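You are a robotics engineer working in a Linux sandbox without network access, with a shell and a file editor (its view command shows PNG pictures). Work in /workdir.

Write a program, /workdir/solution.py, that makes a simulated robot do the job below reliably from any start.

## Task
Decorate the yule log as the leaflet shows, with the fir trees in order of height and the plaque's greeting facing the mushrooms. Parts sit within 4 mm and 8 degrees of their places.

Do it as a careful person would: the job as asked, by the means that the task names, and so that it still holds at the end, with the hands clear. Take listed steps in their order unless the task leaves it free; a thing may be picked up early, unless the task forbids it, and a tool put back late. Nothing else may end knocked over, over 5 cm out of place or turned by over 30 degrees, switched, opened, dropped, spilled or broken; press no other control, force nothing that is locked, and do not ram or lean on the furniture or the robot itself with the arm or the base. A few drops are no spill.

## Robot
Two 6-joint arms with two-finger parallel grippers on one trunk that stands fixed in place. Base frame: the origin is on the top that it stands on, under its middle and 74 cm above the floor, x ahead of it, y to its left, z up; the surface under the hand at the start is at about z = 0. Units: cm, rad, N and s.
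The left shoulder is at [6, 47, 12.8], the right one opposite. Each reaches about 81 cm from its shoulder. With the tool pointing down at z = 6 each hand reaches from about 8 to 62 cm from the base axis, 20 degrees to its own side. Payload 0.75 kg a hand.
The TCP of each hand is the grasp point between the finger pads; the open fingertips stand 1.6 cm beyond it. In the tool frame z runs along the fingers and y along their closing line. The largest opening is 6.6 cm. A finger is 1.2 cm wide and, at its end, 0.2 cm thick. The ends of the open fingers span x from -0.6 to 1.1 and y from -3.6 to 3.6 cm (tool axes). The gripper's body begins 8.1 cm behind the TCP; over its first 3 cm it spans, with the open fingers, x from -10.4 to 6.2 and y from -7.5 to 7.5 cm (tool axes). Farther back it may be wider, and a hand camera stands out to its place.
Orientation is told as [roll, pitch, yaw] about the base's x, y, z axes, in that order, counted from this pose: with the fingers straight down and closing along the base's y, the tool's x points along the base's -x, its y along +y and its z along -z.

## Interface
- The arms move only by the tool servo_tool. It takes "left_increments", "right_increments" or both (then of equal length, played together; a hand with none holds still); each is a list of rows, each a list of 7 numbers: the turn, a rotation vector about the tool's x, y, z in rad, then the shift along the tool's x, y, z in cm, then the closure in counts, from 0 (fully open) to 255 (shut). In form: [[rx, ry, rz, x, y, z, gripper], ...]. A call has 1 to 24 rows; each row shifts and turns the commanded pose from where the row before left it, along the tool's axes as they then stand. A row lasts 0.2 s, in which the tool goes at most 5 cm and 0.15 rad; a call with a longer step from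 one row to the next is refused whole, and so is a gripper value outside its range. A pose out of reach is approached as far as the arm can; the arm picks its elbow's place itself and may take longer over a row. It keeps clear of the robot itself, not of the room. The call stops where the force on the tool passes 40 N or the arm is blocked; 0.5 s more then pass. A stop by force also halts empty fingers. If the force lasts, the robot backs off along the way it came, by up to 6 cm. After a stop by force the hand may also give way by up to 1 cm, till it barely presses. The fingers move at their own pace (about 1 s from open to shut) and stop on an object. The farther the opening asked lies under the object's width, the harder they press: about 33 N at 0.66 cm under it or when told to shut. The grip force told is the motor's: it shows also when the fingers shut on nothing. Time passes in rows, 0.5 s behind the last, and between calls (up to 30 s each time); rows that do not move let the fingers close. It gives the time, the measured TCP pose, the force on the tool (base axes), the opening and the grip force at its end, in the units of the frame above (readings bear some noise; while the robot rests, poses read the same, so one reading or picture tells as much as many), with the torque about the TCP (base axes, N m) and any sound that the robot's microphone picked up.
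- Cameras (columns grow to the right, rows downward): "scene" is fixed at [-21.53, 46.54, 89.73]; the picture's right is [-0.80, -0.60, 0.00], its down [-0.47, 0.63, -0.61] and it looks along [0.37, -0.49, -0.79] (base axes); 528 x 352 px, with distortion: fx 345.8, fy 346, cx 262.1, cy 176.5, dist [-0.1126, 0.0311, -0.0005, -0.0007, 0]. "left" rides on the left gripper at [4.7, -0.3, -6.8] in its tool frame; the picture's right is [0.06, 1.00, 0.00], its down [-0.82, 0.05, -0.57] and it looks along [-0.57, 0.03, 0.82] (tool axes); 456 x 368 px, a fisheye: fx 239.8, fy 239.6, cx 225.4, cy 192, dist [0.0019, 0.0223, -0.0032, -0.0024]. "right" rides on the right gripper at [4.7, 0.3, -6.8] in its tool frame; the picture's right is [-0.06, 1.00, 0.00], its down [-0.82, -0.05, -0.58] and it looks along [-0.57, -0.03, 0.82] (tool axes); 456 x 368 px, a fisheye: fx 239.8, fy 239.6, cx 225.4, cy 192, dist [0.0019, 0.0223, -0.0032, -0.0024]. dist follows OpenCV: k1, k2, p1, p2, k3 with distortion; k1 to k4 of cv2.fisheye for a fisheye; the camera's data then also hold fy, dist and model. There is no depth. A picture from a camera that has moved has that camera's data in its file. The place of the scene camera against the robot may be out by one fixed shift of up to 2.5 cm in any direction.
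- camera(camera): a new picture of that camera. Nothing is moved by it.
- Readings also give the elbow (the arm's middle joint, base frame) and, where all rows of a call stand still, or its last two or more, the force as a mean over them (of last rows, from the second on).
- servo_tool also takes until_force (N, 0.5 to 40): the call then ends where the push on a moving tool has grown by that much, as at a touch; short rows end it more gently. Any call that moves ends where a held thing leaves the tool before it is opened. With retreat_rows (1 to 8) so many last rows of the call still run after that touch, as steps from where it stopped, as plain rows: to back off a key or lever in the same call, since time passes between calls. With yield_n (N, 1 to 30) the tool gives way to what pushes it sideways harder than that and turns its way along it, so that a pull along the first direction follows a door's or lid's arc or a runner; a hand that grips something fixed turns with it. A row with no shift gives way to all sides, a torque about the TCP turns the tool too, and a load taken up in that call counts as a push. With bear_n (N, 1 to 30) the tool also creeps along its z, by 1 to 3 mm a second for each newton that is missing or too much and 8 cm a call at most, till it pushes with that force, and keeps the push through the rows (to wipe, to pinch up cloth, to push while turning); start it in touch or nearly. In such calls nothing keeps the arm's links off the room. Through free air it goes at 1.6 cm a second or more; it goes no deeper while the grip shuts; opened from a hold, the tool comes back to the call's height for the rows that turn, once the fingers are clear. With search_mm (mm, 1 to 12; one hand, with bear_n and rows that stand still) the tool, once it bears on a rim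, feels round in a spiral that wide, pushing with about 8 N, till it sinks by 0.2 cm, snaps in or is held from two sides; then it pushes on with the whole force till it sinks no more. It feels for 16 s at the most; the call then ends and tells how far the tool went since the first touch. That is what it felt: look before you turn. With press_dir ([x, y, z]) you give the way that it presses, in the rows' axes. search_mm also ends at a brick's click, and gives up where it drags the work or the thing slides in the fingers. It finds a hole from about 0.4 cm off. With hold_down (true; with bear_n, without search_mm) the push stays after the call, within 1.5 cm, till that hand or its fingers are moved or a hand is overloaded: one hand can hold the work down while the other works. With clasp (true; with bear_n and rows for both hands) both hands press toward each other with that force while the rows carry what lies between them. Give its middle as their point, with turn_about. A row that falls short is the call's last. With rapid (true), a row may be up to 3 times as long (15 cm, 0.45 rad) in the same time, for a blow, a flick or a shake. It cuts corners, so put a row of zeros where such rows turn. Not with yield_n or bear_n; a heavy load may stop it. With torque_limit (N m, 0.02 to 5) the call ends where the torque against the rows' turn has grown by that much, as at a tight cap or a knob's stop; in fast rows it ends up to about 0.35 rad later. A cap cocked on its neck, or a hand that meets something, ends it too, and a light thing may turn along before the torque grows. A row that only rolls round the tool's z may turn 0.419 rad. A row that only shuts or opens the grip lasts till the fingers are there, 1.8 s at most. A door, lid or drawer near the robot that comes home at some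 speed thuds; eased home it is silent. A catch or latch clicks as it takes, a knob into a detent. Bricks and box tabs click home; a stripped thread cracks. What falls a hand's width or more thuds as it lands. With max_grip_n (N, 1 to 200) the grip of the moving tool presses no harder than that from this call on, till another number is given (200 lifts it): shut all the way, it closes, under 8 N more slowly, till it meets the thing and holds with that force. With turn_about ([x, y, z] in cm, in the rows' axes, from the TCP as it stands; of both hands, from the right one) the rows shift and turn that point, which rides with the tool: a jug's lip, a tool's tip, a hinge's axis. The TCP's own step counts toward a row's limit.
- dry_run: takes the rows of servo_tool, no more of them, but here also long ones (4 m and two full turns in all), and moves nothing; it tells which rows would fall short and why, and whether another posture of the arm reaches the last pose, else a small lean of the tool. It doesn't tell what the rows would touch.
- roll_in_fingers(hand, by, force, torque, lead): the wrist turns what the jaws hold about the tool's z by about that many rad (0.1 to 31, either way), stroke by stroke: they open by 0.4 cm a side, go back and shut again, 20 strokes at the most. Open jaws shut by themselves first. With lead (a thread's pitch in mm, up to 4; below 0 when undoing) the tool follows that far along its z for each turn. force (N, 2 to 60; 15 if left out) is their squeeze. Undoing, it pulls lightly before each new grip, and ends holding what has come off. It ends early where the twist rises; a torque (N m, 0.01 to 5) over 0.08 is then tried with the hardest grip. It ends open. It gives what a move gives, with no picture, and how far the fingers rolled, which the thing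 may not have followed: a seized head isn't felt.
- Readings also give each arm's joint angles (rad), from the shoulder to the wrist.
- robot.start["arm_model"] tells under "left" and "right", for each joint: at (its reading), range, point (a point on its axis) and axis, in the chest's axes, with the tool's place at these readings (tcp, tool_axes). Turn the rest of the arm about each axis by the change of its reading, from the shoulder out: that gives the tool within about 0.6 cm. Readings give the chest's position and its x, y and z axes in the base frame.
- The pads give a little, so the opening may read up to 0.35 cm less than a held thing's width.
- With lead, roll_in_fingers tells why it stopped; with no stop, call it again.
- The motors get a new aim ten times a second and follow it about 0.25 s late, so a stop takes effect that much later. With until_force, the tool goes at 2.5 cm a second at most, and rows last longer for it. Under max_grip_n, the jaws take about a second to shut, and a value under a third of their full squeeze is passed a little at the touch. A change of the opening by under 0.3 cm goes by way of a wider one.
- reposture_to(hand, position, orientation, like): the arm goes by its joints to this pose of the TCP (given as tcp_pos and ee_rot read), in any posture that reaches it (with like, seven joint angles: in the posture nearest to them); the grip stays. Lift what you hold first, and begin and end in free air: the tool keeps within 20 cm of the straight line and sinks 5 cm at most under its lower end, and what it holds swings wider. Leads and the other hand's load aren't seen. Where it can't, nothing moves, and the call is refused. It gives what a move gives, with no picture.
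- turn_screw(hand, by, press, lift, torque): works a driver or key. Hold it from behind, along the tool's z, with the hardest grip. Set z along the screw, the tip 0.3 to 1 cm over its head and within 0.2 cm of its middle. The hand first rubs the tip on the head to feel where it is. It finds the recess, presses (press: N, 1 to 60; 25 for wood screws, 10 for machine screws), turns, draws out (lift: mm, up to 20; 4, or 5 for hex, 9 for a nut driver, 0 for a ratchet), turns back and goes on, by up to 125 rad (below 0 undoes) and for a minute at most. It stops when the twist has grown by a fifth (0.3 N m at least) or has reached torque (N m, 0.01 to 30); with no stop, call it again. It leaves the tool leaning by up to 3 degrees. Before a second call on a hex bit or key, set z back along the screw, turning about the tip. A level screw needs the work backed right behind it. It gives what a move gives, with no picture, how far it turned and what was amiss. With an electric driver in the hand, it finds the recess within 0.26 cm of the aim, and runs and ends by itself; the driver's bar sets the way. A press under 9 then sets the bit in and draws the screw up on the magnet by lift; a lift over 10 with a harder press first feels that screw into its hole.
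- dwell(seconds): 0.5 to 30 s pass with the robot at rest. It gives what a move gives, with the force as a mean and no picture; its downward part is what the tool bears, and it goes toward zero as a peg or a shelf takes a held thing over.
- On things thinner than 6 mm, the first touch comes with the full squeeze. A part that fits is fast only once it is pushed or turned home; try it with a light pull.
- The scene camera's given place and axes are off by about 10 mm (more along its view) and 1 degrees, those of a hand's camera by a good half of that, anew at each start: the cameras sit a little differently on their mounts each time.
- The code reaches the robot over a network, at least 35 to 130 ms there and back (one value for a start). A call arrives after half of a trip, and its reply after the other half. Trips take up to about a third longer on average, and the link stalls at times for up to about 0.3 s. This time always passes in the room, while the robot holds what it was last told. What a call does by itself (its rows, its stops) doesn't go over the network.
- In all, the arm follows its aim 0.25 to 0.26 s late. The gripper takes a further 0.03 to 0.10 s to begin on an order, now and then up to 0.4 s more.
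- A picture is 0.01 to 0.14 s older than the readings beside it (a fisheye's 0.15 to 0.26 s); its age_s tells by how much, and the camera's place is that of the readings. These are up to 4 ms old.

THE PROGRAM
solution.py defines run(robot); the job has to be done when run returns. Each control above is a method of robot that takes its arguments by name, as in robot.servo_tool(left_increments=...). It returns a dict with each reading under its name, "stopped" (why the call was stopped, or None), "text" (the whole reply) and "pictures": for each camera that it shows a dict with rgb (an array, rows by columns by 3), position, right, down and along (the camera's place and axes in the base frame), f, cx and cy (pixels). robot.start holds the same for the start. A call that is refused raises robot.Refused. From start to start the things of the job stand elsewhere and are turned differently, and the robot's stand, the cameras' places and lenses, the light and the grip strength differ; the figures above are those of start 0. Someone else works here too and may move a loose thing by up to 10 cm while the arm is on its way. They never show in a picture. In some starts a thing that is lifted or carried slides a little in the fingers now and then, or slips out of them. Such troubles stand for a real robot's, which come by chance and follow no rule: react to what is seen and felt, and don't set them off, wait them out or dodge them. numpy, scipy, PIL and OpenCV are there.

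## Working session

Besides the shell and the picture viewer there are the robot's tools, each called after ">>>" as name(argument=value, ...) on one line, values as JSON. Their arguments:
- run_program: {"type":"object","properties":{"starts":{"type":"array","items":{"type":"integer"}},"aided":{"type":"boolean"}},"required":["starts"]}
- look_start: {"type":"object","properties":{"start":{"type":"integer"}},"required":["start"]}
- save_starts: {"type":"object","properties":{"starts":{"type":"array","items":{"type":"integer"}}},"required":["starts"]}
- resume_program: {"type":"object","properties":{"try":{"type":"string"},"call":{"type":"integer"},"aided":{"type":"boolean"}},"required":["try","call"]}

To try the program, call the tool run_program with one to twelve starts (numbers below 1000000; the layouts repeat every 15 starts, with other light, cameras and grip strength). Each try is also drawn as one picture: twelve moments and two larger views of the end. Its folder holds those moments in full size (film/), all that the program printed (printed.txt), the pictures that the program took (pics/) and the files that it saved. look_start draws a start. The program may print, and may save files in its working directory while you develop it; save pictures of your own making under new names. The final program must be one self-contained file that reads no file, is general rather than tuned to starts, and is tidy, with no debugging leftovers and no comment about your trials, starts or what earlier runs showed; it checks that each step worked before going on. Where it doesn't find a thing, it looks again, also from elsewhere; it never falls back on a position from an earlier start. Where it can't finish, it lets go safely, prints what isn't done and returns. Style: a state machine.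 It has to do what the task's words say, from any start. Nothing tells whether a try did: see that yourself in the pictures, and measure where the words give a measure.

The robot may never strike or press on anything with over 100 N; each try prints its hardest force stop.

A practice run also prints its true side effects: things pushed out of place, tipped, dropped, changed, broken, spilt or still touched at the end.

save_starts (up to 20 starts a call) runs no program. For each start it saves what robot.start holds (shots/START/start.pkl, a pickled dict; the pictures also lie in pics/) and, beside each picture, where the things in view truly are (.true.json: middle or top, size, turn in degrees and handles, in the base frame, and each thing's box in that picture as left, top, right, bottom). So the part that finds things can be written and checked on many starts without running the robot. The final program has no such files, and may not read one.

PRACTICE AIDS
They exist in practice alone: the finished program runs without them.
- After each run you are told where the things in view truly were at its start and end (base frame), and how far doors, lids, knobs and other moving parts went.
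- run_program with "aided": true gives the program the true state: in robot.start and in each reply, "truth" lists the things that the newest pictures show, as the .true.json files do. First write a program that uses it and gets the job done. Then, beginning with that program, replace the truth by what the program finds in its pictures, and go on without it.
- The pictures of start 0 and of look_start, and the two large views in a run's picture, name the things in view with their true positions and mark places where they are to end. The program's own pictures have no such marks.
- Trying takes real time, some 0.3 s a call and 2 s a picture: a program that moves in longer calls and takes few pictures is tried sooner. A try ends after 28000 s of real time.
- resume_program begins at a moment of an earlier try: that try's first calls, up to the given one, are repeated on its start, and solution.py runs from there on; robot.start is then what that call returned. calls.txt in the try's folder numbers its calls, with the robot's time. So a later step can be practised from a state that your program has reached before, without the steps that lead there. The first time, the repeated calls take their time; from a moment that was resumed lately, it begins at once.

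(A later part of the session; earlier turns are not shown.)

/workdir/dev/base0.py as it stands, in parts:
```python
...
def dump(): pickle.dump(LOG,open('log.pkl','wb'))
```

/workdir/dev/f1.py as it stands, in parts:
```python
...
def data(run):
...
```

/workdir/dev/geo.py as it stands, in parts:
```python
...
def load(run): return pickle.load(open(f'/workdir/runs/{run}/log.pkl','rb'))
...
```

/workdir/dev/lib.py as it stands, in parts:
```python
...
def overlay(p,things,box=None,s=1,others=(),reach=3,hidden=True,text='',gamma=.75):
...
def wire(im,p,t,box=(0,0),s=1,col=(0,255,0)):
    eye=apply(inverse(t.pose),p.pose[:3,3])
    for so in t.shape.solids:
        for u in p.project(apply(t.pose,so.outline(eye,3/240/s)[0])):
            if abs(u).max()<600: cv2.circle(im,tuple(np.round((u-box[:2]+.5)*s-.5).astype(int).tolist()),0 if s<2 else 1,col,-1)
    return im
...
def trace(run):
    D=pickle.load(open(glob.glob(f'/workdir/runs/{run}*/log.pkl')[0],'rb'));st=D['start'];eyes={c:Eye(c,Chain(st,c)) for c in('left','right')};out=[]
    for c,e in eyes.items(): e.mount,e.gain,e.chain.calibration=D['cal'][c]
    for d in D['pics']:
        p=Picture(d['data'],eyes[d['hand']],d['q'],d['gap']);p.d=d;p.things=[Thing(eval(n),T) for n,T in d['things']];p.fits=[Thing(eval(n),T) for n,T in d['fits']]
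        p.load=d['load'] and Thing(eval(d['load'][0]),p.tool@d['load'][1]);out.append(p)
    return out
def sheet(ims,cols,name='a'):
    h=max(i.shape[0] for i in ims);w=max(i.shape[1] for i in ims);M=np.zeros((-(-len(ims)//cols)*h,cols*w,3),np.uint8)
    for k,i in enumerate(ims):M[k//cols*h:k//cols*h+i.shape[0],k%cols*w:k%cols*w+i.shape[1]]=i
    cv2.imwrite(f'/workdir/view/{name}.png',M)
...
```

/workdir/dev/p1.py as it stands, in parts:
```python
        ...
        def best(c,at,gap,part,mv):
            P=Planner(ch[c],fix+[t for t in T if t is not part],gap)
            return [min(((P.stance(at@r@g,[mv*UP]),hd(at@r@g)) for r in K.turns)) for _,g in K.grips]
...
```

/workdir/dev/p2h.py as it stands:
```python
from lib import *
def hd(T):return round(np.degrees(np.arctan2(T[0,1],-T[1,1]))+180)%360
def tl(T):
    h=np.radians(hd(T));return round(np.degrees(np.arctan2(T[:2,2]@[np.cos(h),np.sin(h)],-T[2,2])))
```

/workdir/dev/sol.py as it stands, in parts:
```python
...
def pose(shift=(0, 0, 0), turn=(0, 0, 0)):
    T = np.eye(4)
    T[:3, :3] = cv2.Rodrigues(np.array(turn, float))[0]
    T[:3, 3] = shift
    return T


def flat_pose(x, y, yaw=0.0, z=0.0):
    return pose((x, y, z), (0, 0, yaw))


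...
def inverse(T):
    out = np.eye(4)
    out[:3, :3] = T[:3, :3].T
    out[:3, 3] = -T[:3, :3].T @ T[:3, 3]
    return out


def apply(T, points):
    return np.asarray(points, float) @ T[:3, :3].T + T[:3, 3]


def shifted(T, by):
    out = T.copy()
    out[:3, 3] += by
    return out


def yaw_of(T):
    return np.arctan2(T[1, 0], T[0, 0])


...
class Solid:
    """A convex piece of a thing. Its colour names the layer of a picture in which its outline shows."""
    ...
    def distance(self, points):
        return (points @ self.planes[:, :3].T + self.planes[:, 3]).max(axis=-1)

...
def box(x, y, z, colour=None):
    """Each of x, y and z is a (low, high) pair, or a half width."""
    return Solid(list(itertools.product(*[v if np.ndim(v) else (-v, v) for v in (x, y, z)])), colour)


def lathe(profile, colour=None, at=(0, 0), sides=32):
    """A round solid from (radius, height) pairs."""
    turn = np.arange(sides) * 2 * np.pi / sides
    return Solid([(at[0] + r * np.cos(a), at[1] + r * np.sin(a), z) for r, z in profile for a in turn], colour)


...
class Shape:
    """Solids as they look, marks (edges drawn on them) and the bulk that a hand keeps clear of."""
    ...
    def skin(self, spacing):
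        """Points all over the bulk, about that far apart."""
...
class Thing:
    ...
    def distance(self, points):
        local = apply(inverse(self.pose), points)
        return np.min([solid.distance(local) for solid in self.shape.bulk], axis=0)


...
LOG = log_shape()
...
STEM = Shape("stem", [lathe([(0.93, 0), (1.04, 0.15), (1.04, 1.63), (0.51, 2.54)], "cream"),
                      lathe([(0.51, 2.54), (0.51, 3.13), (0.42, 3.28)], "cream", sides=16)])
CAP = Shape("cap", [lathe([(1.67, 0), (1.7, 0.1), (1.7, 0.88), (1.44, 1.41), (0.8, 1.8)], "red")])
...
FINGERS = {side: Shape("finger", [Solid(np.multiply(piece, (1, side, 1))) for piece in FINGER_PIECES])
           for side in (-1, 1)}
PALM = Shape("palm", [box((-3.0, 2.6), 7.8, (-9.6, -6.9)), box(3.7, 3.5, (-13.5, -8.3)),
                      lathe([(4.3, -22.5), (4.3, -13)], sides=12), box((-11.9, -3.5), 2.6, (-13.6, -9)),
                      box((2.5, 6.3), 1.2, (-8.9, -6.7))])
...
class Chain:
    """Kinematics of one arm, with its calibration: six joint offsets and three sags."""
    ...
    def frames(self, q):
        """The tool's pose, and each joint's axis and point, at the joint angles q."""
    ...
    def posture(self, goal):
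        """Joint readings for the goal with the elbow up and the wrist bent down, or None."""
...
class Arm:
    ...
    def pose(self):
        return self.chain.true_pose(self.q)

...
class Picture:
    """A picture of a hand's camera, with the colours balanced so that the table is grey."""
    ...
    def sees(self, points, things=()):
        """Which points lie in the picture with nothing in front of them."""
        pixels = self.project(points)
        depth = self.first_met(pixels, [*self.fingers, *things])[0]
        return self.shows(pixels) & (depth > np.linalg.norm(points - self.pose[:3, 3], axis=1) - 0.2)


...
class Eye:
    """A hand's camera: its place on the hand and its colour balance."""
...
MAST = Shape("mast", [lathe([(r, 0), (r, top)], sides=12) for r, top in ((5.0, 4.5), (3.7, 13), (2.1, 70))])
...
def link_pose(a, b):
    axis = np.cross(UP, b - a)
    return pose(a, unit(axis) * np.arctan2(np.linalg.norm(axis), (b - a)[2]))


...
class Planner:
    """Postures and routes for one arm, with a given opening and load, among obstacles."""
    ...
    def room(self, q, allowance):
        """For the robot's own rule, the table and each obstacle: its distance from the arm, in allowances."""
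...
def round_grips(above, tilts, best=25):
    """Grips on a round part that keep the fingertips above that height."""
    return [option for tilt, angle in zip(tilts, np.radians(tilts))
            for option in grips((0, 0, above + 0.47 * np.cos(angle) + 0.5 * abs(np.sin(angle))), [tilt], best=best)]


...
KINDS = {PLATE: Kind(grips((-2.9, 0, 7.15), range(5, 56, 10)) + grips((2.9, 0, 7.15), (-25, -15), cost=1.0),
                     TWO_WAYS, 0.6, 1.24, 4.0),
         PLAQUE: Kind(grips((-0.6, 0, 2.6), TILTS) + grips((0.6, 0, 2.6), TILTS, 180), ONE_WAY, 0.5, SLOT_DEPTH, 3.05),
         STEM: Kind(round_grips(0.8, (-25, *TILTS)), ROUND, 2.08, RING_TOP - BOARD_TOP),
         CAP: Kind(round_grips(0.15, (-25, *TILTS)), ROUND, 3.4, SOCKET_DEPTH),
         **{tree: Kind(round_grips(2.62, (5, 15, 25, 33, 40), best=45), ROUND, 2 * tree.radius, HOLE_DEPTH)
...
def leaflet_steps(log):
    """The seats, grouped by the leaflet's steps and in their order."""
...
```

```bash
cd /workdir && cat > dev/p11.py <<'E'
from lib import *
from p2h import hd,tl
P=trace('019_start47');p=P[-1];T=p.things
for dx in (0,.9):
 ob=[Thing(t.shape,shifted(t.pose,(dx*(t.shape.kind not in('mast','wall','arm base')),0,0))) for t in T]
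 log=[t for t in ob if t.shape is LOG][0]
 for shape,seat,above in((STEM,leaflet_steps(log)[5][1],.8),(CAP,leaflet_steps(log)[6][1],.15)):
  for hand in('left','right'):
   c=[q for q in P if q.eye.name==hand][0].eye.chain
   Pl=Planner(c,ob,KINDS[shape].loose_gap);print(dx,shape.kind,hand)
   for tilt in(-5,0,3,5,8,11,15):
    g=round_grips(above,[tilt])[0][1];best=[]
    for a in np.arange(0,360,5):
        tool=seat.pose@flat_pose(0,0,np.radians(a))@g;q=c.posture(tool)
        if q is None: continue
        r=Pl.room(q,Pl.allowance)
        if r.min()>.3: best.append((round(float(r.min()),2),hd(tool),(['zone','table']+[o.shape.kind for o in ob])[r.argmin()]))
    if best:print('   ',tilt,sorted(best)[-5:])
E
cd dev && python p11.py
```

```text
0 stem left
    3 [(0.31, 325, 'zone')]
    5 [(0.31, 320, 'zone')]
0 stem right
    0 [(0.3, 220, 'zone'), (0.31, 345, 'zone'), (0.32, 5, 'zone'), (0.35, 340, 'zone')]
    3 [(0.31, 335, 'zone'), (0.37, 325, 'log'), (0.39, 330, 'zone')]
    5 [(0.32, 40, 'tree'), (0.32, 330, 'zone'), (0.38, 320, 'log'), (0.53, 325, 'zone')]
    8 [(0.31, 320, 'zone'), (0.31, 325, 'zone'), (0.31, 330, 'zone')]
0 cap left
    -5 [(0.56, 350, 'zone'), (0.59, 15, 'tree'), (0.59, 20, 'tree'), (0.62, 355, 'zone'), (0.63, 330, 'zone')]
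    0 [(0.41, 35, 'tree'), (0.41, 40, 'tree'), (0.43, 325, 'zone'), (0.51, 315, 'tree'), (0.58, 320, 'tree')]
    3 [(0.31, 325, 'zone'), (0.45, 35, 'zone'), (0.45, 320, 'zone'), (0.47, 30, 'zone'), (0.54, 315, 'zone')]
    5 [(0.32, 35, 'zone'), (0.32, 220, 'zone'), (0.32, 315, 'zone'), (0.35, 320, 'zone'), (0.38, 215, 'zone')]
    8 [(0.31, 210, 'zone'), (0.32, 135, 'tree'), (0.33, 220, 'tree'), (0.35, 140, 'zone'), (0.58, 215, 'zone')]
    11 [(0.38, 140, 'tree'), (0.48, 215, 'tree')]
0 cap right
    -5 [(0.62, 5, 'tree'), (0.62, 355, 'tree'), (0.63, 350, 'zone'), (0.66, 330, 'tree'), (0.69, 345, 'zone')]
    0 [(0.49, 335, 'zone'), (0.51, 315, 'tree'), (0.58, 320, 'tree'), (0.67, 330, 'zone'), (0.86, 325, 'tree')]
    3 [(0.7, 140, 'zone'), (0.72, 325, 'zone'), (0.73, 35, 'zone'), (0.73, 320, 'zone'), (0.76, 40, 'zone')]
    5 [(0.61, 35, 'zone'), (0.62, 325, 'zone'), (0.66, 220, 'tree'), (0.68, 215, 'zone'), (0.86, 140, 'tree')]
    8 [(0.32, 325, 'zone'), (0.33, 220, 'tree'), (0.47, 145, 'zone'), (0.62, 140, 'tree'), (0.65, 215, 'zone')]
    11 [(0.3, 330, 'zone'), (0.31, 235, 'zone'), (0.34, 145, 'zone'), (0.38, 140, 'tree'), (0.48, 215, 'tree')]
0.9 stem left
    0 [(0.31, 135, 'log'), (0.31, 220, 'zone'), (0.38, 345, 'tree'), (0.41, 340, 'tree'), (0.44, 5, 'tree')]
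    3 [(0.31, 345, 'zone'), (0.34, 20, 'tree'), (0.34, 335, 'zone'), (0.37, 325, 'log'), (0.41, 330, 'tree')]
    5 [(0.31, 335, 'zone'), (0.32, 40, 'tree'), (0.38, 320, 'log'), (0.38, 330, 'zone'), (0.56, 325, 'log')]
    8 [(0.3, 20, 'zone'), (0.31, 330, 'zone'), (0.32, 315, 'zone'), (0.39, 325, 'zone'), (0.42, 320, 'zone')]
    11 [(0.3, 25, 'zone'), (0.3, 35, 'zone'), (0.3, 320, 'zone'), (0.31, 30, 'zone'), (0.31, 325, 'zone')]
0.9 stem right
    -5 [(0.31, 220, 'zone'), (0.32, 140, 'zone')]
    0 [(0.38, 345, 'tree'), (0.4, 140, 'zone'), (0.41, 220, 'log'), (0.41, 340, 'tree'), (0.44, 5, 'tree')]
    3 [(0.38, 10, 'tree'), (0.41, 330, 'tree'), (0.45, 345, 'tree'), (0.52, 335, 'tree'), (0.64, 340, 'zone')]
    5 [(0.38, 320, 'log'), (0.44, 340, 'zone'), (0.54, 330, 'tree'), (0.56, 325, 'log'), (0.62, 335, 'zone')]
    8 [(0.31, 340, 'zone'), (0.34, 335, 'zone'), (0.64, 320, 'log'), (0.64, 325, 'tree'), (0.64, 330, 'zone')]
    11 [(0.32, 320, 'zone'), (0.4, 35, 'zone'), (0.41, 30, 'zone'), (0.5, 330, 'zone'), (0.54, 325, 'zone')]
    15 [(0.31, 325, 'zone')]
0.9 cap left
    -5 [(0.62, 5, 'tree'), (0.62, 355, 'tree'), (0.65, 350, 'tree'), (0.66, 330, 'tree'), (0.71, 345, 'tree')]
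    0 [(0.64, 335, 'zone'), (0.68, 15, 'zone'), (0.68, 355, 'zone'), (0.83, 330, 'zone'), (0.86, 325, 'tree')]
    3 [(0.76, 315, 'tree'), (0.77, 30, 'tree'), (0.8, 35, 'tree'), (0.8, 325, 'zone'), (0.9, 320, 'tree')]
    5 [(0.66, 220, 'tree'), (0.72, 315, 'zone'), (0.8, 35, 'zone'), (0.84, 320, 'zone'), (0.86, 30, 'zone')]
    8 [(0.47, 25, 'zone'), (0.47, 140, 'zone'), (0.6, 30, 'zone'), (0.66, 320, 'zone'), (0.67, 215, 'zone')]
    11 [(0.31, 325, 'zone'), (0.32, 30, 'zone'), (0.38, 140, 'tree'), (0.38, 320, 'zone'), (0.48, 215, 'tree')]
0.9 cap right
    -5 [(0.62, 5, 'tree'), (0.62, 355, 'tree'), (0.64, 350, 'tree'), (0.66, 330, 'tree'), (0.71, 345, 'tree')]
    0 [(0.84, 345, 'zone'), (0.86, 325, 'tree'), (0.86, 355, 'zone'), (0.9, 5, 'zone'), (0.9, 340, 'tree')]
    3 [(0.81, 335, 'zone'), (0.83, 140, 'zone'), (0.89, 330, 'tree'), (0.9, 320, 'tree'), (1.09, 325, 'tree')]
    5 [(0.91, 30, 'zone'), (0.94, 40, 'zone'), (1.03, 320, 'zone'), (1.05, 35, 'tree'), (1.1, 325, 'tree')]
    8 [(0.67, 320, 'zone'), (0.74, 40, 'zone'), (0.76, 215, 'tree'), (0.87, 35, 'zone'), (0.92, 325, 'zone')]
    11 [(0.48, 215, 'tree'), (0.49, 30, 'zone'), (0.52, 35, 'zone'), (0.54, 330, 'zone'), (0.7, 325, 'zone')]
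    15 [(0.31, 35, 'zone'), (0.34, 325, 'zone')]
```

```bash
cd /workdir/dev && cat > m1.py <<'E'
from lib import *
P=trace('019_start47');ims=[]
for p in P[:16]:
    if p.sees(np.array([[0,0,4.]]))[0]:
        im=overlay(p,[],None,1,text=str(P.index(p)));wire(im,p,Thing(MAST));ims.append(im)
print(len(ims));sheet(ims,3)
E
python m1.py
```

```text
5
```

View /workdir/view/a.png

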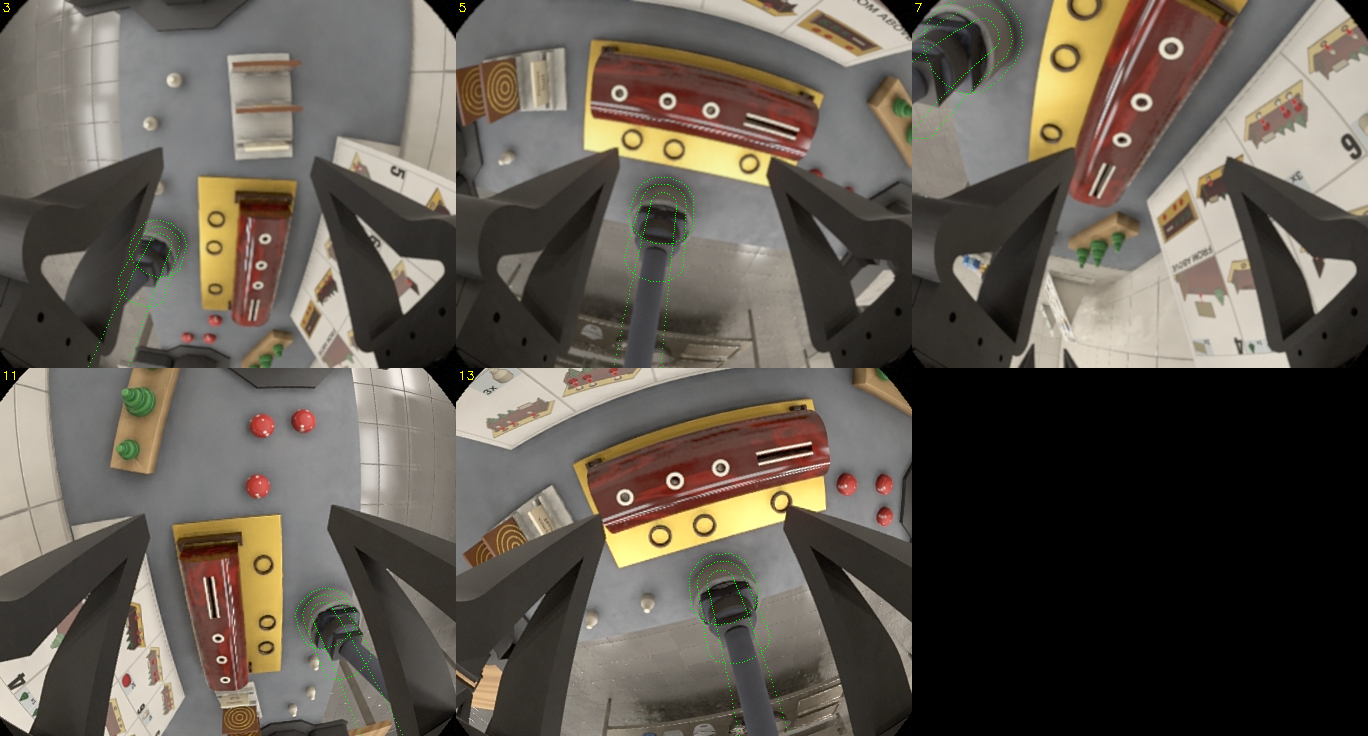

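```bash
cd /workdir/dev && ls -t *.py | head -30; tail -n 40 s4.py s5.py | cut -c1-260; cat exp9.py | cut -c1-220
```

```text
m1.py
p11.py
p10.py
sol.py
reg.py
skip.py
p2.py
p9.py
p8.py
h8.py
h7.py
h5.py
h6.py
h4.py
h3.py
lib.py
mkheld.py
h2.py
h1.py
s5.py
s4.py
s3.py
s2.py
s1.py
exp9.py
p2h.py
t23.py
p7.py
t22.py
t21.py
==> s4.py <==
from lib import *
from p2h import hd,tl
st,rows=pickle.load(open('self2.pkl','rb'));c=Chain(st,'right');ims=[]
parts={n:Shape('x',[s]).skin(.6) for n,s in zip(('bar','body','wrist','d405','stalk'),PALM.solids)};F=FINGERS[1].skin(.4)
def pts(gap,names): 
    f=F+(0,gap/2,0);return np.vstack([f,f*(1,-1,1)]+[parts[n] for n in names])
o=np.array([6.02,-47]);R=[r for r in rows if r[0]=='base']
for names in (('bar','body','wrist'),('bar','body','wrist','d405','stalk')):
    PP=[apply(c.read_pose(q),pts(gap,names)) for _,gap,q,w in R];L=[pts(gap,names) for _,gap,q,w in R]
    RZ=[np.c_[np.linalg.norm(P[:,:2]-o,axis=1),P[:,2]] for P in PP];keep=[(z[:,0]<15)&(z[:,1]<14) for z in RZ]
    def dist(v,z):
        d=z-v[:2];return np.linalg.norm(np.maximum(d,0),axis=1)+np.minimum(d.max(1),0)-v[2]
    f=lambda v:np.array([dist(v,z[k]).min() if k.any() else 5 for z,k in zip(RZ,keep)])
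    b=least_squares(f,[8,5,2.5],loss='cauchy',f_scale=.3);r=f(b.x);print(names[-1],b.x,np.percentile(r,[1,5,25,50,75,90,95,99]))
    if len(names)==3: r0=r;W=np.array([dist(b.x,z).argmin() for z in RZ]);C=np.array([P[w] for P,w in zip(PP,W)]);Lc=np.array([l[w] for l,w in zip(L,W)])
Q=np.array([x[2] for x in R]);az=np.degrees(np.arctan2(*(C[:,:2]-o).T[::-1]))
ims=[plot([(az/20,np.clip(r0,-2,3),(0,0,200),0)],330,1,'res vs contact az/20'),plot([(Lc[:,2]/2,np.clip(r0,-2,3),(0,0,200),0)],330,1,'res vs tool z/2'),plot([(Q[r0<1,2]*10,Q[r0<1,4]*10,(200,200,200),0),(Q[r0>1,2]*10,Q[r0>1,4]*10,(0,0,200),0)],330,2,'q2,q4 x10'
for (k,g,q,w),r in zip(R,r0):
    if r>1.2 and q[2]<2.6: T,_,j=c.frames(q);print(g,round(r,1),T[:3,3],hd(T),tl(T),q)
M=[r for r in rows if r[0]=='mast'];S=[]
for _,gap,q,w in M:
    T,_,j=c.frames(q);P=apply(T,pts(gap,('bar','body','wrist')));S.append((Thing(MAST).distance(P).min(),Thing(MAST).distance(apply(T,pts(gap,('d405','stalk')))).min(),Thing(MAST).distance(np.linspace(j[2],j[4],30)).min(),Thing(MAST).distance(apply(T,pts(gap,(
S=np.array(S);print(np.percentile(S[:,0],[5,25,50,75,90,95,99,100]),S[S[:,0]>1.0][:12]);sheet(ims,4)

==> s5.py <==
from lib import *
from p2h import hd,tl
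st,rows=pickle.load(open('self2.pkl','rb'));c=Chain(st,'right');ims=[]
H=PALM.skin(.7);F=FINGERS[1].skin(.4)
def pts(gap):
    f=F+(0,gap/2,0);return np.vstack([f,f*(1,-1,1),H])
o=np.array([6.02,-47,0]);R=[r for r in rows if r[0]=='base' and r[2][0]<2.35 and abs(r[2][5])<2.9]
D=pickle.load(open('/workdir/runs/016_start40/log.pkl','rb'))
R+=[('x',5.6,np.array([1.76,-0.39,2.72,0.,0.74,-0.05]),0),('x',5.6,np.array([1.66,-0.15,2.46,0.28,1.39,-2.82]),0)]
L=[pts(g) for _,g,q,w in R];PP=[apply(c.read_pose(q),l)-o for (_,g,q,w),l in zip(R,L)]
K=[(np.linalg.norm(P[:,:2],axis=1)<17) for P in PP];ang=np.radians(np.arange(0,360,45));N=np.c_[np.cos(ang),np.sin(ang)]
def dist(v,P):
    side=(P[:,:2]@N.T-np.array([v[0],v[1],v[2],v[3],v[3],v[3],v[2],v[1]])).max(1);top=P[:,2]-v[4]
    return np.max([side,top,(side+top+v[5])*.707],axis=0)
def up(P): return np.maximum(np.linalg.norm(P[:,:2],axis=1)-7,P[:,2]-17).min()
ok=np.array([up(P)>0 for P in PP]);print(len(R),ok.sum())
f=lambda v:np.array([dist(v,P[k]).min() if k.any() else 5 for P,k in zip(PP,K)])
b=least_squares(f,[10.5,10.8,10,10.8,8.5,1],loss='cauchy',f_scale=.3);r=f(b.x);print(b.x,np.percentile(r[ok],[1,5,25,50,75,90,95,99]),r[-2:])
for i in np.flatnonzero((r>.8)&ok): w=dist(b.x,PP[i]).argmin();print(round(r[i],1),R[i][1],L[i][w],PP[i][w],R[i][2])

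import pickle,re,time
def run(robot):
    R=Hand(robot,'right');L=Hand(robot,'left');out=[];rng=np.random.default_rng(int(abs(robot.start['right_tcp_pos'][0])*1000))
    for h in (L,R):
        h.go(shifted(h.pose,(-7,0,4)));g=h.viewpoint(*REST);h.follow(h.line(g,h.chain.posture(g)))
    g=tool_pose((20,-20,20),60,0);R.follow(R.line(g,R.chain.posture(g)));t0=time.time();c=R.chain
    def first(Ts,qa):
        P=[c.read_pose(R.aim+(qa-R.aim)*k/5) for k in range(6)]+Ts
        rows=[[*map(float,s[3:]),*map(float,s[:3]),R.closure] for s in (to_twist(inverse(a)@b) for a,b in zip(P,P[1:]))]
        t=robot.dry_run(right_increments=rows)['text'];m=re.match(r"right hand would fall short: rows? (\d+).*would meet",t)
        return int(m[1])-6 if m else None
    for gap in (6.6,4.3,2.8):
      R.set_gap(gap);R.follow([R.q])
      for n in range(220):
        while True:
            head,tilt=rng.uniform(0,360),rng.uniform(-25,55)
            if rng.random()<.7:
                a=rng.uniform(-.3,2.5);way=np.array([np.cos(a),np.sin(a),0]);A=np.array([6,-47,rng.uniform(1.2,9 if n%3 else 18)])+way*27;kind='base'
            else:
                a=rng.uniform(-2,2);way=np.array([np.cos(a),np.sin(a),0]);A=way*20+UP*rng.uniform(1.2,12);kind='mast'
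            TA=tool_pose(A,head,tilt);qa=c.posture(TA)
            if qa is not None: break
        k=first([shifted(TA,-way*1.1*(i+1)) for i in range(18)],qa)
        if k is None or k<0: continue
        k2=first([shifted(TA,-way*(1.1*k+0.1*i)) for i in range(13)],qa)
        if k2 is None or k2<0: continue
        out.append((kind,gap,TA,way,qa,1.1*k+.1*k2-.05))
    print(len(out),time.time()-t0)
    pickle.dump((robot.start,out),open('log.pkl','wb'))
```

```bash
cd /workdir/dev && cat > s6.py <<'E'
from lib import *
from p2h import hd,tl
st,rows=pickle.load(open('self2.pkl','rb'));c=Chain(st,'right')
parts={n:Shape('x',[s]).skin(.6) for n,s in zip(('bar','body','wrist','d405','stalk'),PALM.solids)};F=FINGERS[1].skin(.4)
M=[r for r in rows if r[0]=='mast'];print(len(M));S=[]
for _,gap,q,w in M:
    T,_,j=c.frames(q);f=F+(0,gap/2,0);pp={**parts,'fing':np.vstack([f,f*(1,-1,1)])};row={}
    for n,L in pp.items():
        P=apply(T,L);d=Thing(MAST).distance(P);k=d.argmin();row[n]=(d[k],P[k,2],np.degrees(np.arctan2(P[k,1],P[k,0])))
    row['link']=(Thing(MAST).distance(np.linspace(j[2],j[4],30)).min()-2,0,0)
    n=min(row,key=lambda n:row[n][0]);S.append((row[n][0],n,row[n][1],row[n][2],hd(T),tl(T),T[:3,3],gap))
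S.sort(key=lambda s:-s[0])
print(np.percentile([s[0] for s in S],[5,25,50,75,90,95,100]))
for s in S[:30]:print(f'{s[0]:.2f} {s[1]} z{s[2]:.1f} az{s[3]:.0f} h{s[4]} t{s[5]}',s[6],s[7])
E
python s6.py; grep -l "out of reach" ../runs/01[5-9]*/trace.txt; grep -h "!!" ../runs/01[5-9]*/trace.txt | cut -c1-250 | sort | uniq -c | sort -rn | head -20
```

```text
297
[-2.69 -1.94 -1.69 -0.9  -0.15  0.17  1.24]
1.24 body z20.2 az-123 h215 t-2 [-2.5  -7.62 11.73] 6.6
1.11 bar z20.2 az-119 h327 t27 [ -3.27 -11.05  11.98] 6.6
1.00 bar z20.5 az-153 h203 t0 [-2.39 -9.11 11.22] 2.8
0.82 bar z17.3 az-121 h332 t23 [ -3.7  -10.2    8.54] 2.8
0.53 d405 z13.5 az-105 h134 t1 [  2.94 -10.94   4.35] 2.8
0.37 fing z3.8 az-62 h115 t47 [ 4.32 -5.31  4.8 ] 2.8
0.36 bar z13.4 az-162 h319 t45 [ -3.84 -11.53  10.28] 6.6
0.34 fing z2.5 az-17 h150 t53 [ 5.49 -3.4   3.33] 2.8
0.33 fing z4.5 az-36 h299 t-24 [ 7.25 -2.74  4.7 ] 4.3
0.31 fing z4.2 az-45 h90 t31 [ 6.26 -4.39  4.95] 4.3
0.25 fing z4.8 az-121 h17 t47 [-3.12 -7.17  5.59] 4.3
0.24 fing z3.4 az-30 h131 t27 [ 7.8 -0.9  4.6] 6.6
0.24 fing z4.7 az-63 h162 t37 [ 1.22 -8.24  3.02] 4.3
0.22 fing z3.3 az-10 h169 t52 [6.78 1.   4.14] 4.3
0.20 fing z3.0 az-6 h19 t-24 [ 7.5  -3.89  3.21] 6.6
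0.16 fing z11.1 az-133 h29 t0 [-2.69 -8.64  6.62] 4.3
0.15 d405 z25.6 az-60 h39 t16 [-0.62 -6.69 11.74] 2.8
0.12 fing z3.6 az2 h156 t47 [7.62 2.97 4.5 ] 6.6
0.11 fing z9.2 az-106 h250 t-11 [ 3.08 -7.09  4.81] 4.3
0.08 d405 z22.4 az-90 h169 t2 [ 5.86 -5.94  8.63] 6.6
0.04 stalk z10.3 az-59 h359 t-16 [ 6.08 -4.47  2.11] 6.6
-0.00 fing z10.0 az-87 h279 t-7 [ 6.65 -4.88  5.66] 6.6
-0.01 fing z2.4 az2 h175 t52 [6.52 2.18 3.23] 4.3
-0.02 fing z4.4 az16 h233 t24 [ 8.72 -0.85  3.46] 6.6
-0.05 fing z0.9 az-88 h120 t48 [-0.63 -6.79  1.71] 2.8
-0.05 fing z3.7 az-3 h200 t32 [ 7.01 -4.36  2.7 ] 6.6
-0.07 fing z4.4 az-32 h210 t52 [ 5.81 -8.2   1.62] 6.6
-0.07 fing z4.1 az18 h165 t21 [5.77 3.5  4.05] 2.8
-0.08 bar z20.2 az-90 h351 t11 [-2.38 -9.53 10.24] 6.6
-0.13 fing z8.2 az-119 h206 t-12 [-1.51 -7.77  3.71] 2.8
../runs/016_start34/trace.txt
../runs/016_start40/trace.txt
../runs/016_start41/trace.txt
      2   !! stopped in row 4 (right hand): the arm was blocked (arm near the robot's body); the commanded pose is now the measured one
      1   !! stopped in row 3 (right hand): the arm was blocked (arm near the robot's body); the commanded pose is now the measured one
      1   !! ["right hand out of reach, approached as far as the arm can: row 8 (row 8: the arm would meet the robot's body; short by 0.4 cm and 0.035 rad)"]
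      1   !! ["right hand out of reach, approached as far as the arm can: row 2 (row 2: the arm would meet the robot's body; short by 1.5 cm and 0.017 rad)"]
      1   !! ["right hand out of reach, approached as far as the arm can: row 2 (row 2: the arm would meet the robot's body; short by 1.3 cm and 0.017 rad)"]
      1   !! ["right hand out of reach, approached as far as the arm can: row 2 (row 2: the arm would meet the robot's body; short by 1.3 cm and 0.0 rad)"]
      1   !! ["right hand out of reach, approached as far as the arm can: row 2 (row 2: the arm would meet the robot's body; short by 1.0 cm and 0.0 rad)"]
      1   !! ["right hand out of reach, approached as far as the arm can: row 2 (row 2: the arm would meet the robot's body; short by 0.9 cm and 0.0 rad)"]
      1   !! ["right hand out of reach, approached as far as the arm can: row 2 (row 2: the arm would meet the robot's body; short by 0.8 cm and 0.0 rad)"]
      1   !! ["right hand out of reach, approached as far as the arm can: row 2 (row 2: the arm would meet the robot's body; short by 0.6 cm and 0.0 rad)"]
```

```bash
cd /workdir/dev && cat > m2.py <<'E'
from lib import *
import os
MASTL=Shape("mast",[lathe([(4.8,0),(4.8,4)],"any"),lathe([(1.7,13),(1.7,40)],"any",sides=24)])
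for f in sorted(glob.glob('/workdir/runs/01[69]*/log.pkl')):
    run=f.split('/')[-2];P=trace(run+'/..'*0) if False else None
    D=pickle.load(open(f,'rb'));d=next(d for d in D['pics'] if d['state']!='survey');lg=[T for n,T in d['things'] if n=='LOG'][0]
    tr=next(x for d in D['pics'] for x in d['truth'] if x['name']=='yule log')
    print(run,lg[:2,3]-tr['centre'][:2],round(np.degrees(yaw_of(lg))-tr['yaw']-90,1),np.degrees(D['cal']['left'][2][:6]),np.degrees(D['cal']['right'][2][:6]))
E
python m2.py; cat > m3.py <<'E'
from lib import *
P=trace('019_start47');ims=[]
for n in (3,5,11,13):
    p=P[n];ims.append(overlay(p,[],((0,0,8),70,90),3,text=str(n),gamma=.6))
sheet(ims,4)
E
python m3.py
```

```text
016_start30 [-0.43 -0.23] -0.4 [ 0.16 -0.26  0.42  0.57 -0.03 -0.71] [-0.22 -0.97  0.69  0.51  0.71 -3.97]
016_start31 [-0.65  0.35] 0.9 [ 1.34  1.82 -0.84 -6.54  4.18  5.54] [ 0.77  0.71 -0.57 -0.7   0.41 -0.71]
016_start32 [-0.61 -0.15] 0.3 [-1.35 -0.67  0.28  2.75  3.   -2.43] [ 0.08 -0.54  0.4  -1.    2.37  2.73]
016_start33 [-0.23  0.12] -0.0 [ 0.89 -0.54  0.06 -2.12  0.09 -1.83] [-1.09 -0.77  0.24  3.38  0.47 -0.33]
016_start34 [0.34 0.04] -0.6 [ 0.79 -0.47  0.32 -0.68 -2.54  0.47] [-1.8  -0.88  0.21  2.98  0.85 -0.42]
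016_start35 [-0.39 -0.13] 0.4 [ 0.01 -0.11 -0.37 -0.56  1.69  1.31] [ 0.79  0.57 -0.48 -2.18  1.53 -0.6 ]
016_start37 [-0.63 -0.1 ] 0.1 [-0.11 -0.06  0.18  0.12  2.08 -0.68] [-0.21 -0.32  0.12  1.45  1.38 -1.44]
016_start38 [-0.03 -0.14] 0.2 [-0.24 -0.22 -0.18  0.66  0.33 -1.86] [-0.88 -0.12  1.05  2.66 -0.32 -1.74]
016_start40 [-0.22 -0.22] 0.7 [-1.38 -1.23  0.68  3.91  0.8   0.36] [ 0.61 -1.42  0.87 -0.2  -1.01  0.01]
016_start41 [ 0.11 -0.2 ] 0.5 [-0.24 -0.21 -0.07  0.55 -0.49  0.46] [ 1.28  1.17 -0.39 -3.52 -0.57 -2.83]
016_start42 [-0.25 -0.  ] 0.7 [-0.7  -0.4   0.13  0.39  2.05 -0.27] [ 0.32 -0.17  0.14  0.95 -0.14  2.05]
016_start43 [ 0.04 -0.12] -0.7 [ 1.33  0.33 -0.06 -2.01 -1.93  0.91] [-0.89 -0.12 -0.01  0.68  1.61  3.36]
019_start21 [0.36 0.11] 0.5 [-1.11 -0.74  0.5   1.5   0.04 -0.51] [-0.28 -0.64  0.21  1.64 -1.76 -2.3 ]
019_start24 [-0.09  0.11] -0.3 [ 1.41  1.14  0.27 -2.03 -1.4   0.07] [-0.9  -0.02  0.05  2.    1.02  5.01]
019_start27 [-0.31  0.03] 0.5 [-0.73 -0.14  0.02  0.44  2.17 -0.49] [ 0.37 -0.23  0.09  0.9  -0.16  2.38]
019_start29 [-0.38  0.18] 0.8 [-0.07 -0.25  0.25 -1.54  2.31  0.27] [-0.21 -0.51  0.3   3.09 -0.77 -0.13]
019_start44 [0.01 0.2 ] 0.8 [-0.54 -0.62  0.   -1.71  2.32 -0.21] [-0.77 -0.49  0.16  2.91 -0.84 -0.62]
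019_start45 [-0.28  0.03] -0.2 [-0.09 -0.54  0.82  0.53 -0.12 -0.76] [-0.27 -0.56  0.33  0.4   0.88 -4.22]
019_start46 [-1.01  0.31] 0.8 [ 1.68  1.44 -0.64 -6.51  4.1   5.57] [ 1.17  0.55 -0.2  -0.73  0.4  -0.15]
019_start47 [-0.99 -0.12] 0.2 [-0.8  -0.42  0.78  2.62  2.84 -1.93] [ 0.54 -0.07  0.11 -0.84  2.49  3.33]
019_start48 [-0.03  0.19] 0.0 [ 0.58 -0.57  0.24 -2.07 -0.07 -2.1 ] [-1.21 -0.63  0.28  3.25  0.51 -0.56]
019_start49 [0.53 0.06] -0.4 [ 0.63 -0.82  0.37 -0.7  -2.66  0.38] [-1.79 -0.2  -0.37  2.92  1.31 -0.62]
019_start50 [-0.48 -0.11] 0.5 [-0.01 -0.03 -0.19 -0.57  1.52  1.38] [ 0.76  0.67 -0.05 -2.36  1.21 -0.7 ]
019_start7 [-0.79  0.02] 0.3 [ 0.11 -0.7   0.7  -0.14  1.77 -0.16] [-0.07 -0.32  0.4   1.2   1.28 -1.5 ]
```

View /workdir/view/a.png

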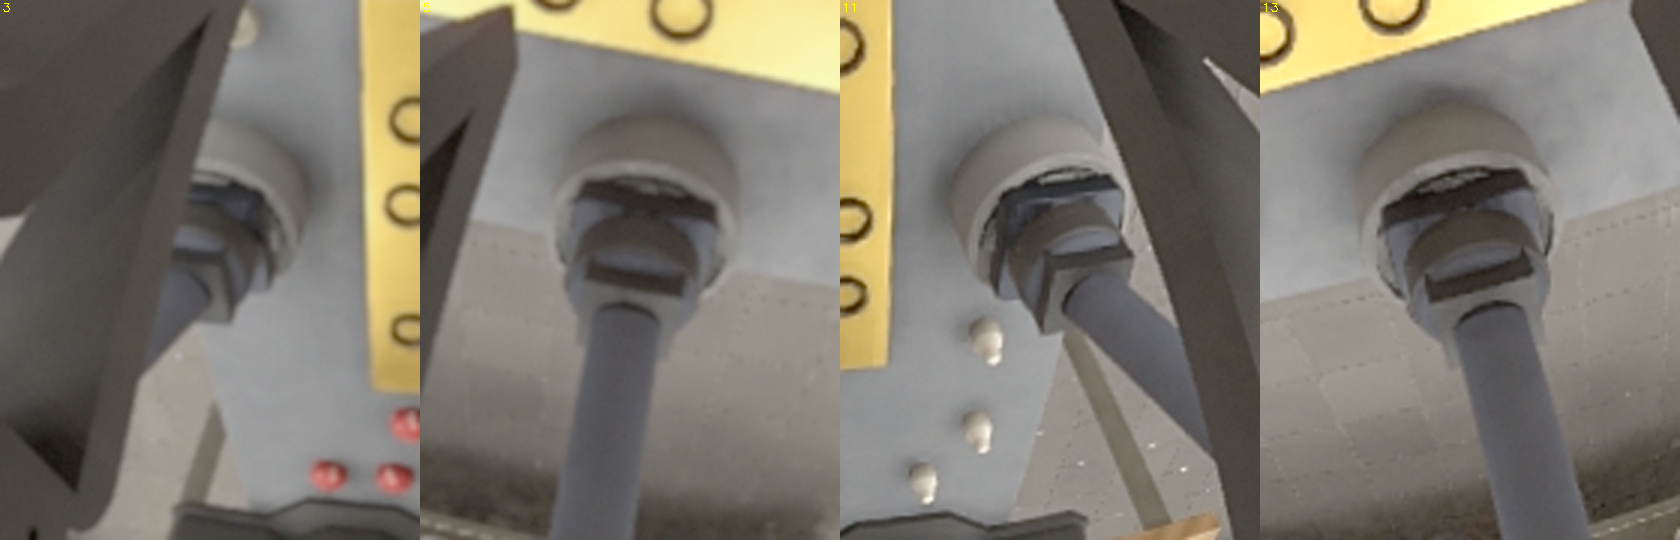

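```bash
cd /workdir/dev && cat > m4.py <<'E'
from lib import *
runs=[f.split('/')[-2] for f in sorted(glob.glob('/workdir/runs/01[69]*/log.pkl'))]
def build(G): return Shape("mast",[lathe([(G['r'],0),(G['r'],G['h'])],"any"),lathe([(G['p'],14),(G['p'],30)],"any",sides=24),lathe([(3.3,4),(3.3,12)])])
G=dict(r=4.8,h=4.,p=1.7);views=[];data=[]
for run in runs:
    D=pickle.load(open(f'/workdir/runs/{run}/log.pkl','rb'));st=D['start'];eyes={c:Eye(c,Chain(st,c)) for c in('left','right')}
    for c,e in eyes.items(): e.mount,e.gain,e.chain.calibration=D['cal'][c]
    d=next(d for d in D['pics'] if d['state']!='survey');lg=[T for n,T in d['things'] if n=='LOG'][0]
    tr=next(x for d in D['pics'] for x in d['truth'] if x['name']=='yule log')
    W=lg@inverse(flat_pose(*tr['centre'][:2],np.radians(tr['yaw']+90)))
    P=[Picture(d['data'],eyes[d['hand']],d['q'],d['gap']) for d in D['pics'] if d['state']=='survey']
    P=[p for p in P if p.sees(np.array([[0,0,4.]]))[0]];data.append((run,W,P))
pickle.dump(data,open('mast.pkl','wb'))
sh=build(G);ims=[]
for run,W,P in data[::6]:
    for p in P[1:4]: ims.append(overlay(p,[Thing(sh,W)],((0,0,8),70,90),2,text=run,gamma=.6))
sheet(ims,6)
E
python m4.py
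```

```text
(no output)
```

View /workdir/view/a.png

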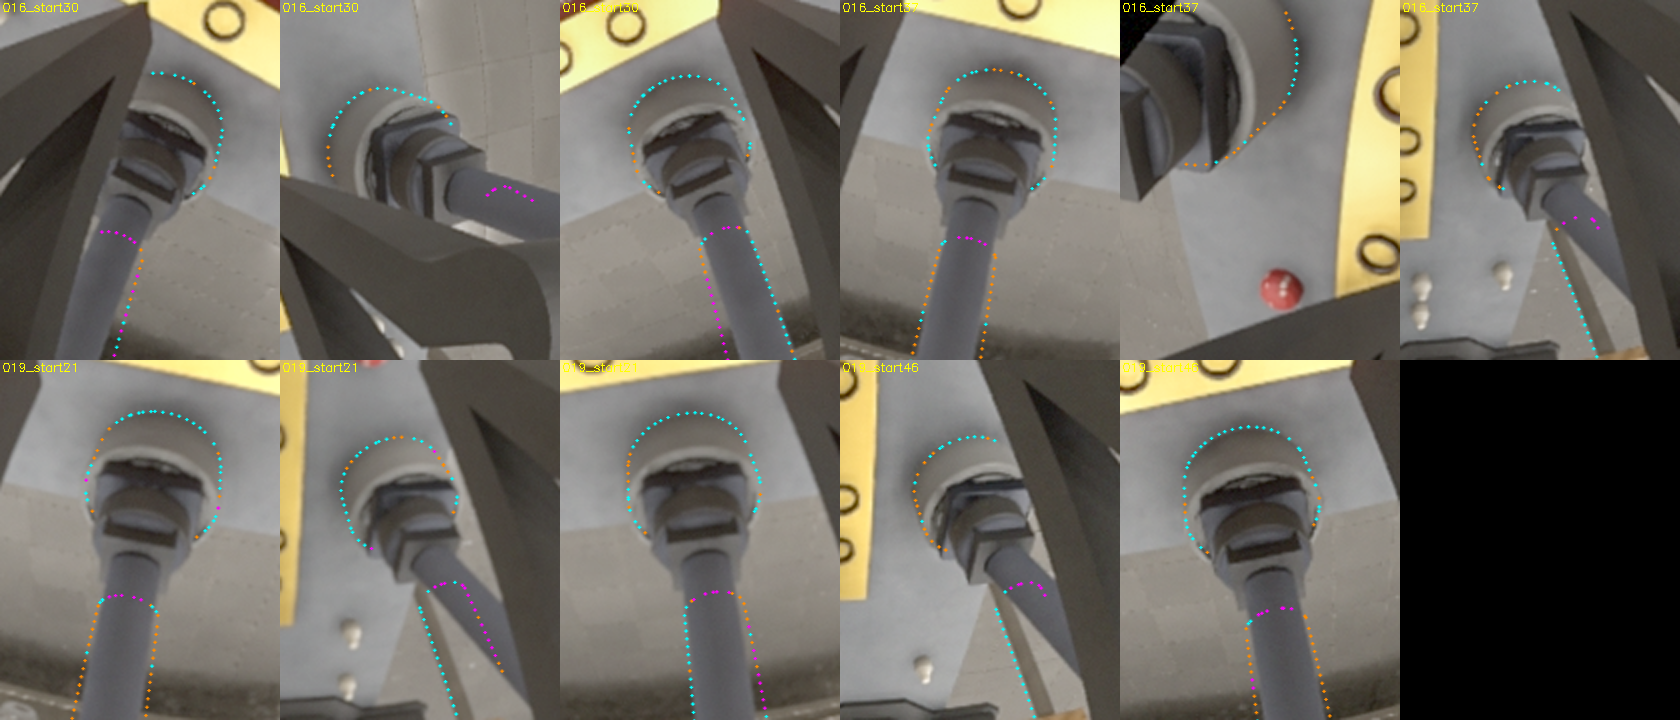

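```bash
cd /workdir/dev && cat > m5.py <<'E'
from lib import *
data=pickle.load(open('mast.pkl','rb'))
def rod(a,b,r,col=None,n=16):
    T=link_pose(np.array(a,float),np.array(b,float));L=np.linalg.norm(np.subtract(b,a));return Solid(apply(T,lathe([(r,0),(r,L)],sides=n).corners),col)
ims=[];lean=np.radians(float(sys.argv[1]));z0=float(sys.argv[2])
sh=Shape('m',[lathe([(4.8,0),(4.8,4)],'any'),rod((0,0,z0),(-50*np.sin(lean),0,z0+50*np.cos(lean)),1.6,'any'),box(3,3,(4,6),'any')])
k=0
for run,W,P in data:
    for p in P:
        c=p.pose[:3,3]
        if abs(c[1])>abs(c[0])*.8 and p.sees(np.array([[-2,0,16.]]))[0] and k<8:
            k+=1;box_=np.array([0,0,456,368]);im=overlay(p,[],None,1,text=run+str(c),gamma=.6);wire(im,p,Thing(sh,W));ims.append(im)
sheet(ims,4)
E
python m5.py 15 6
```

```text
(no output)
```

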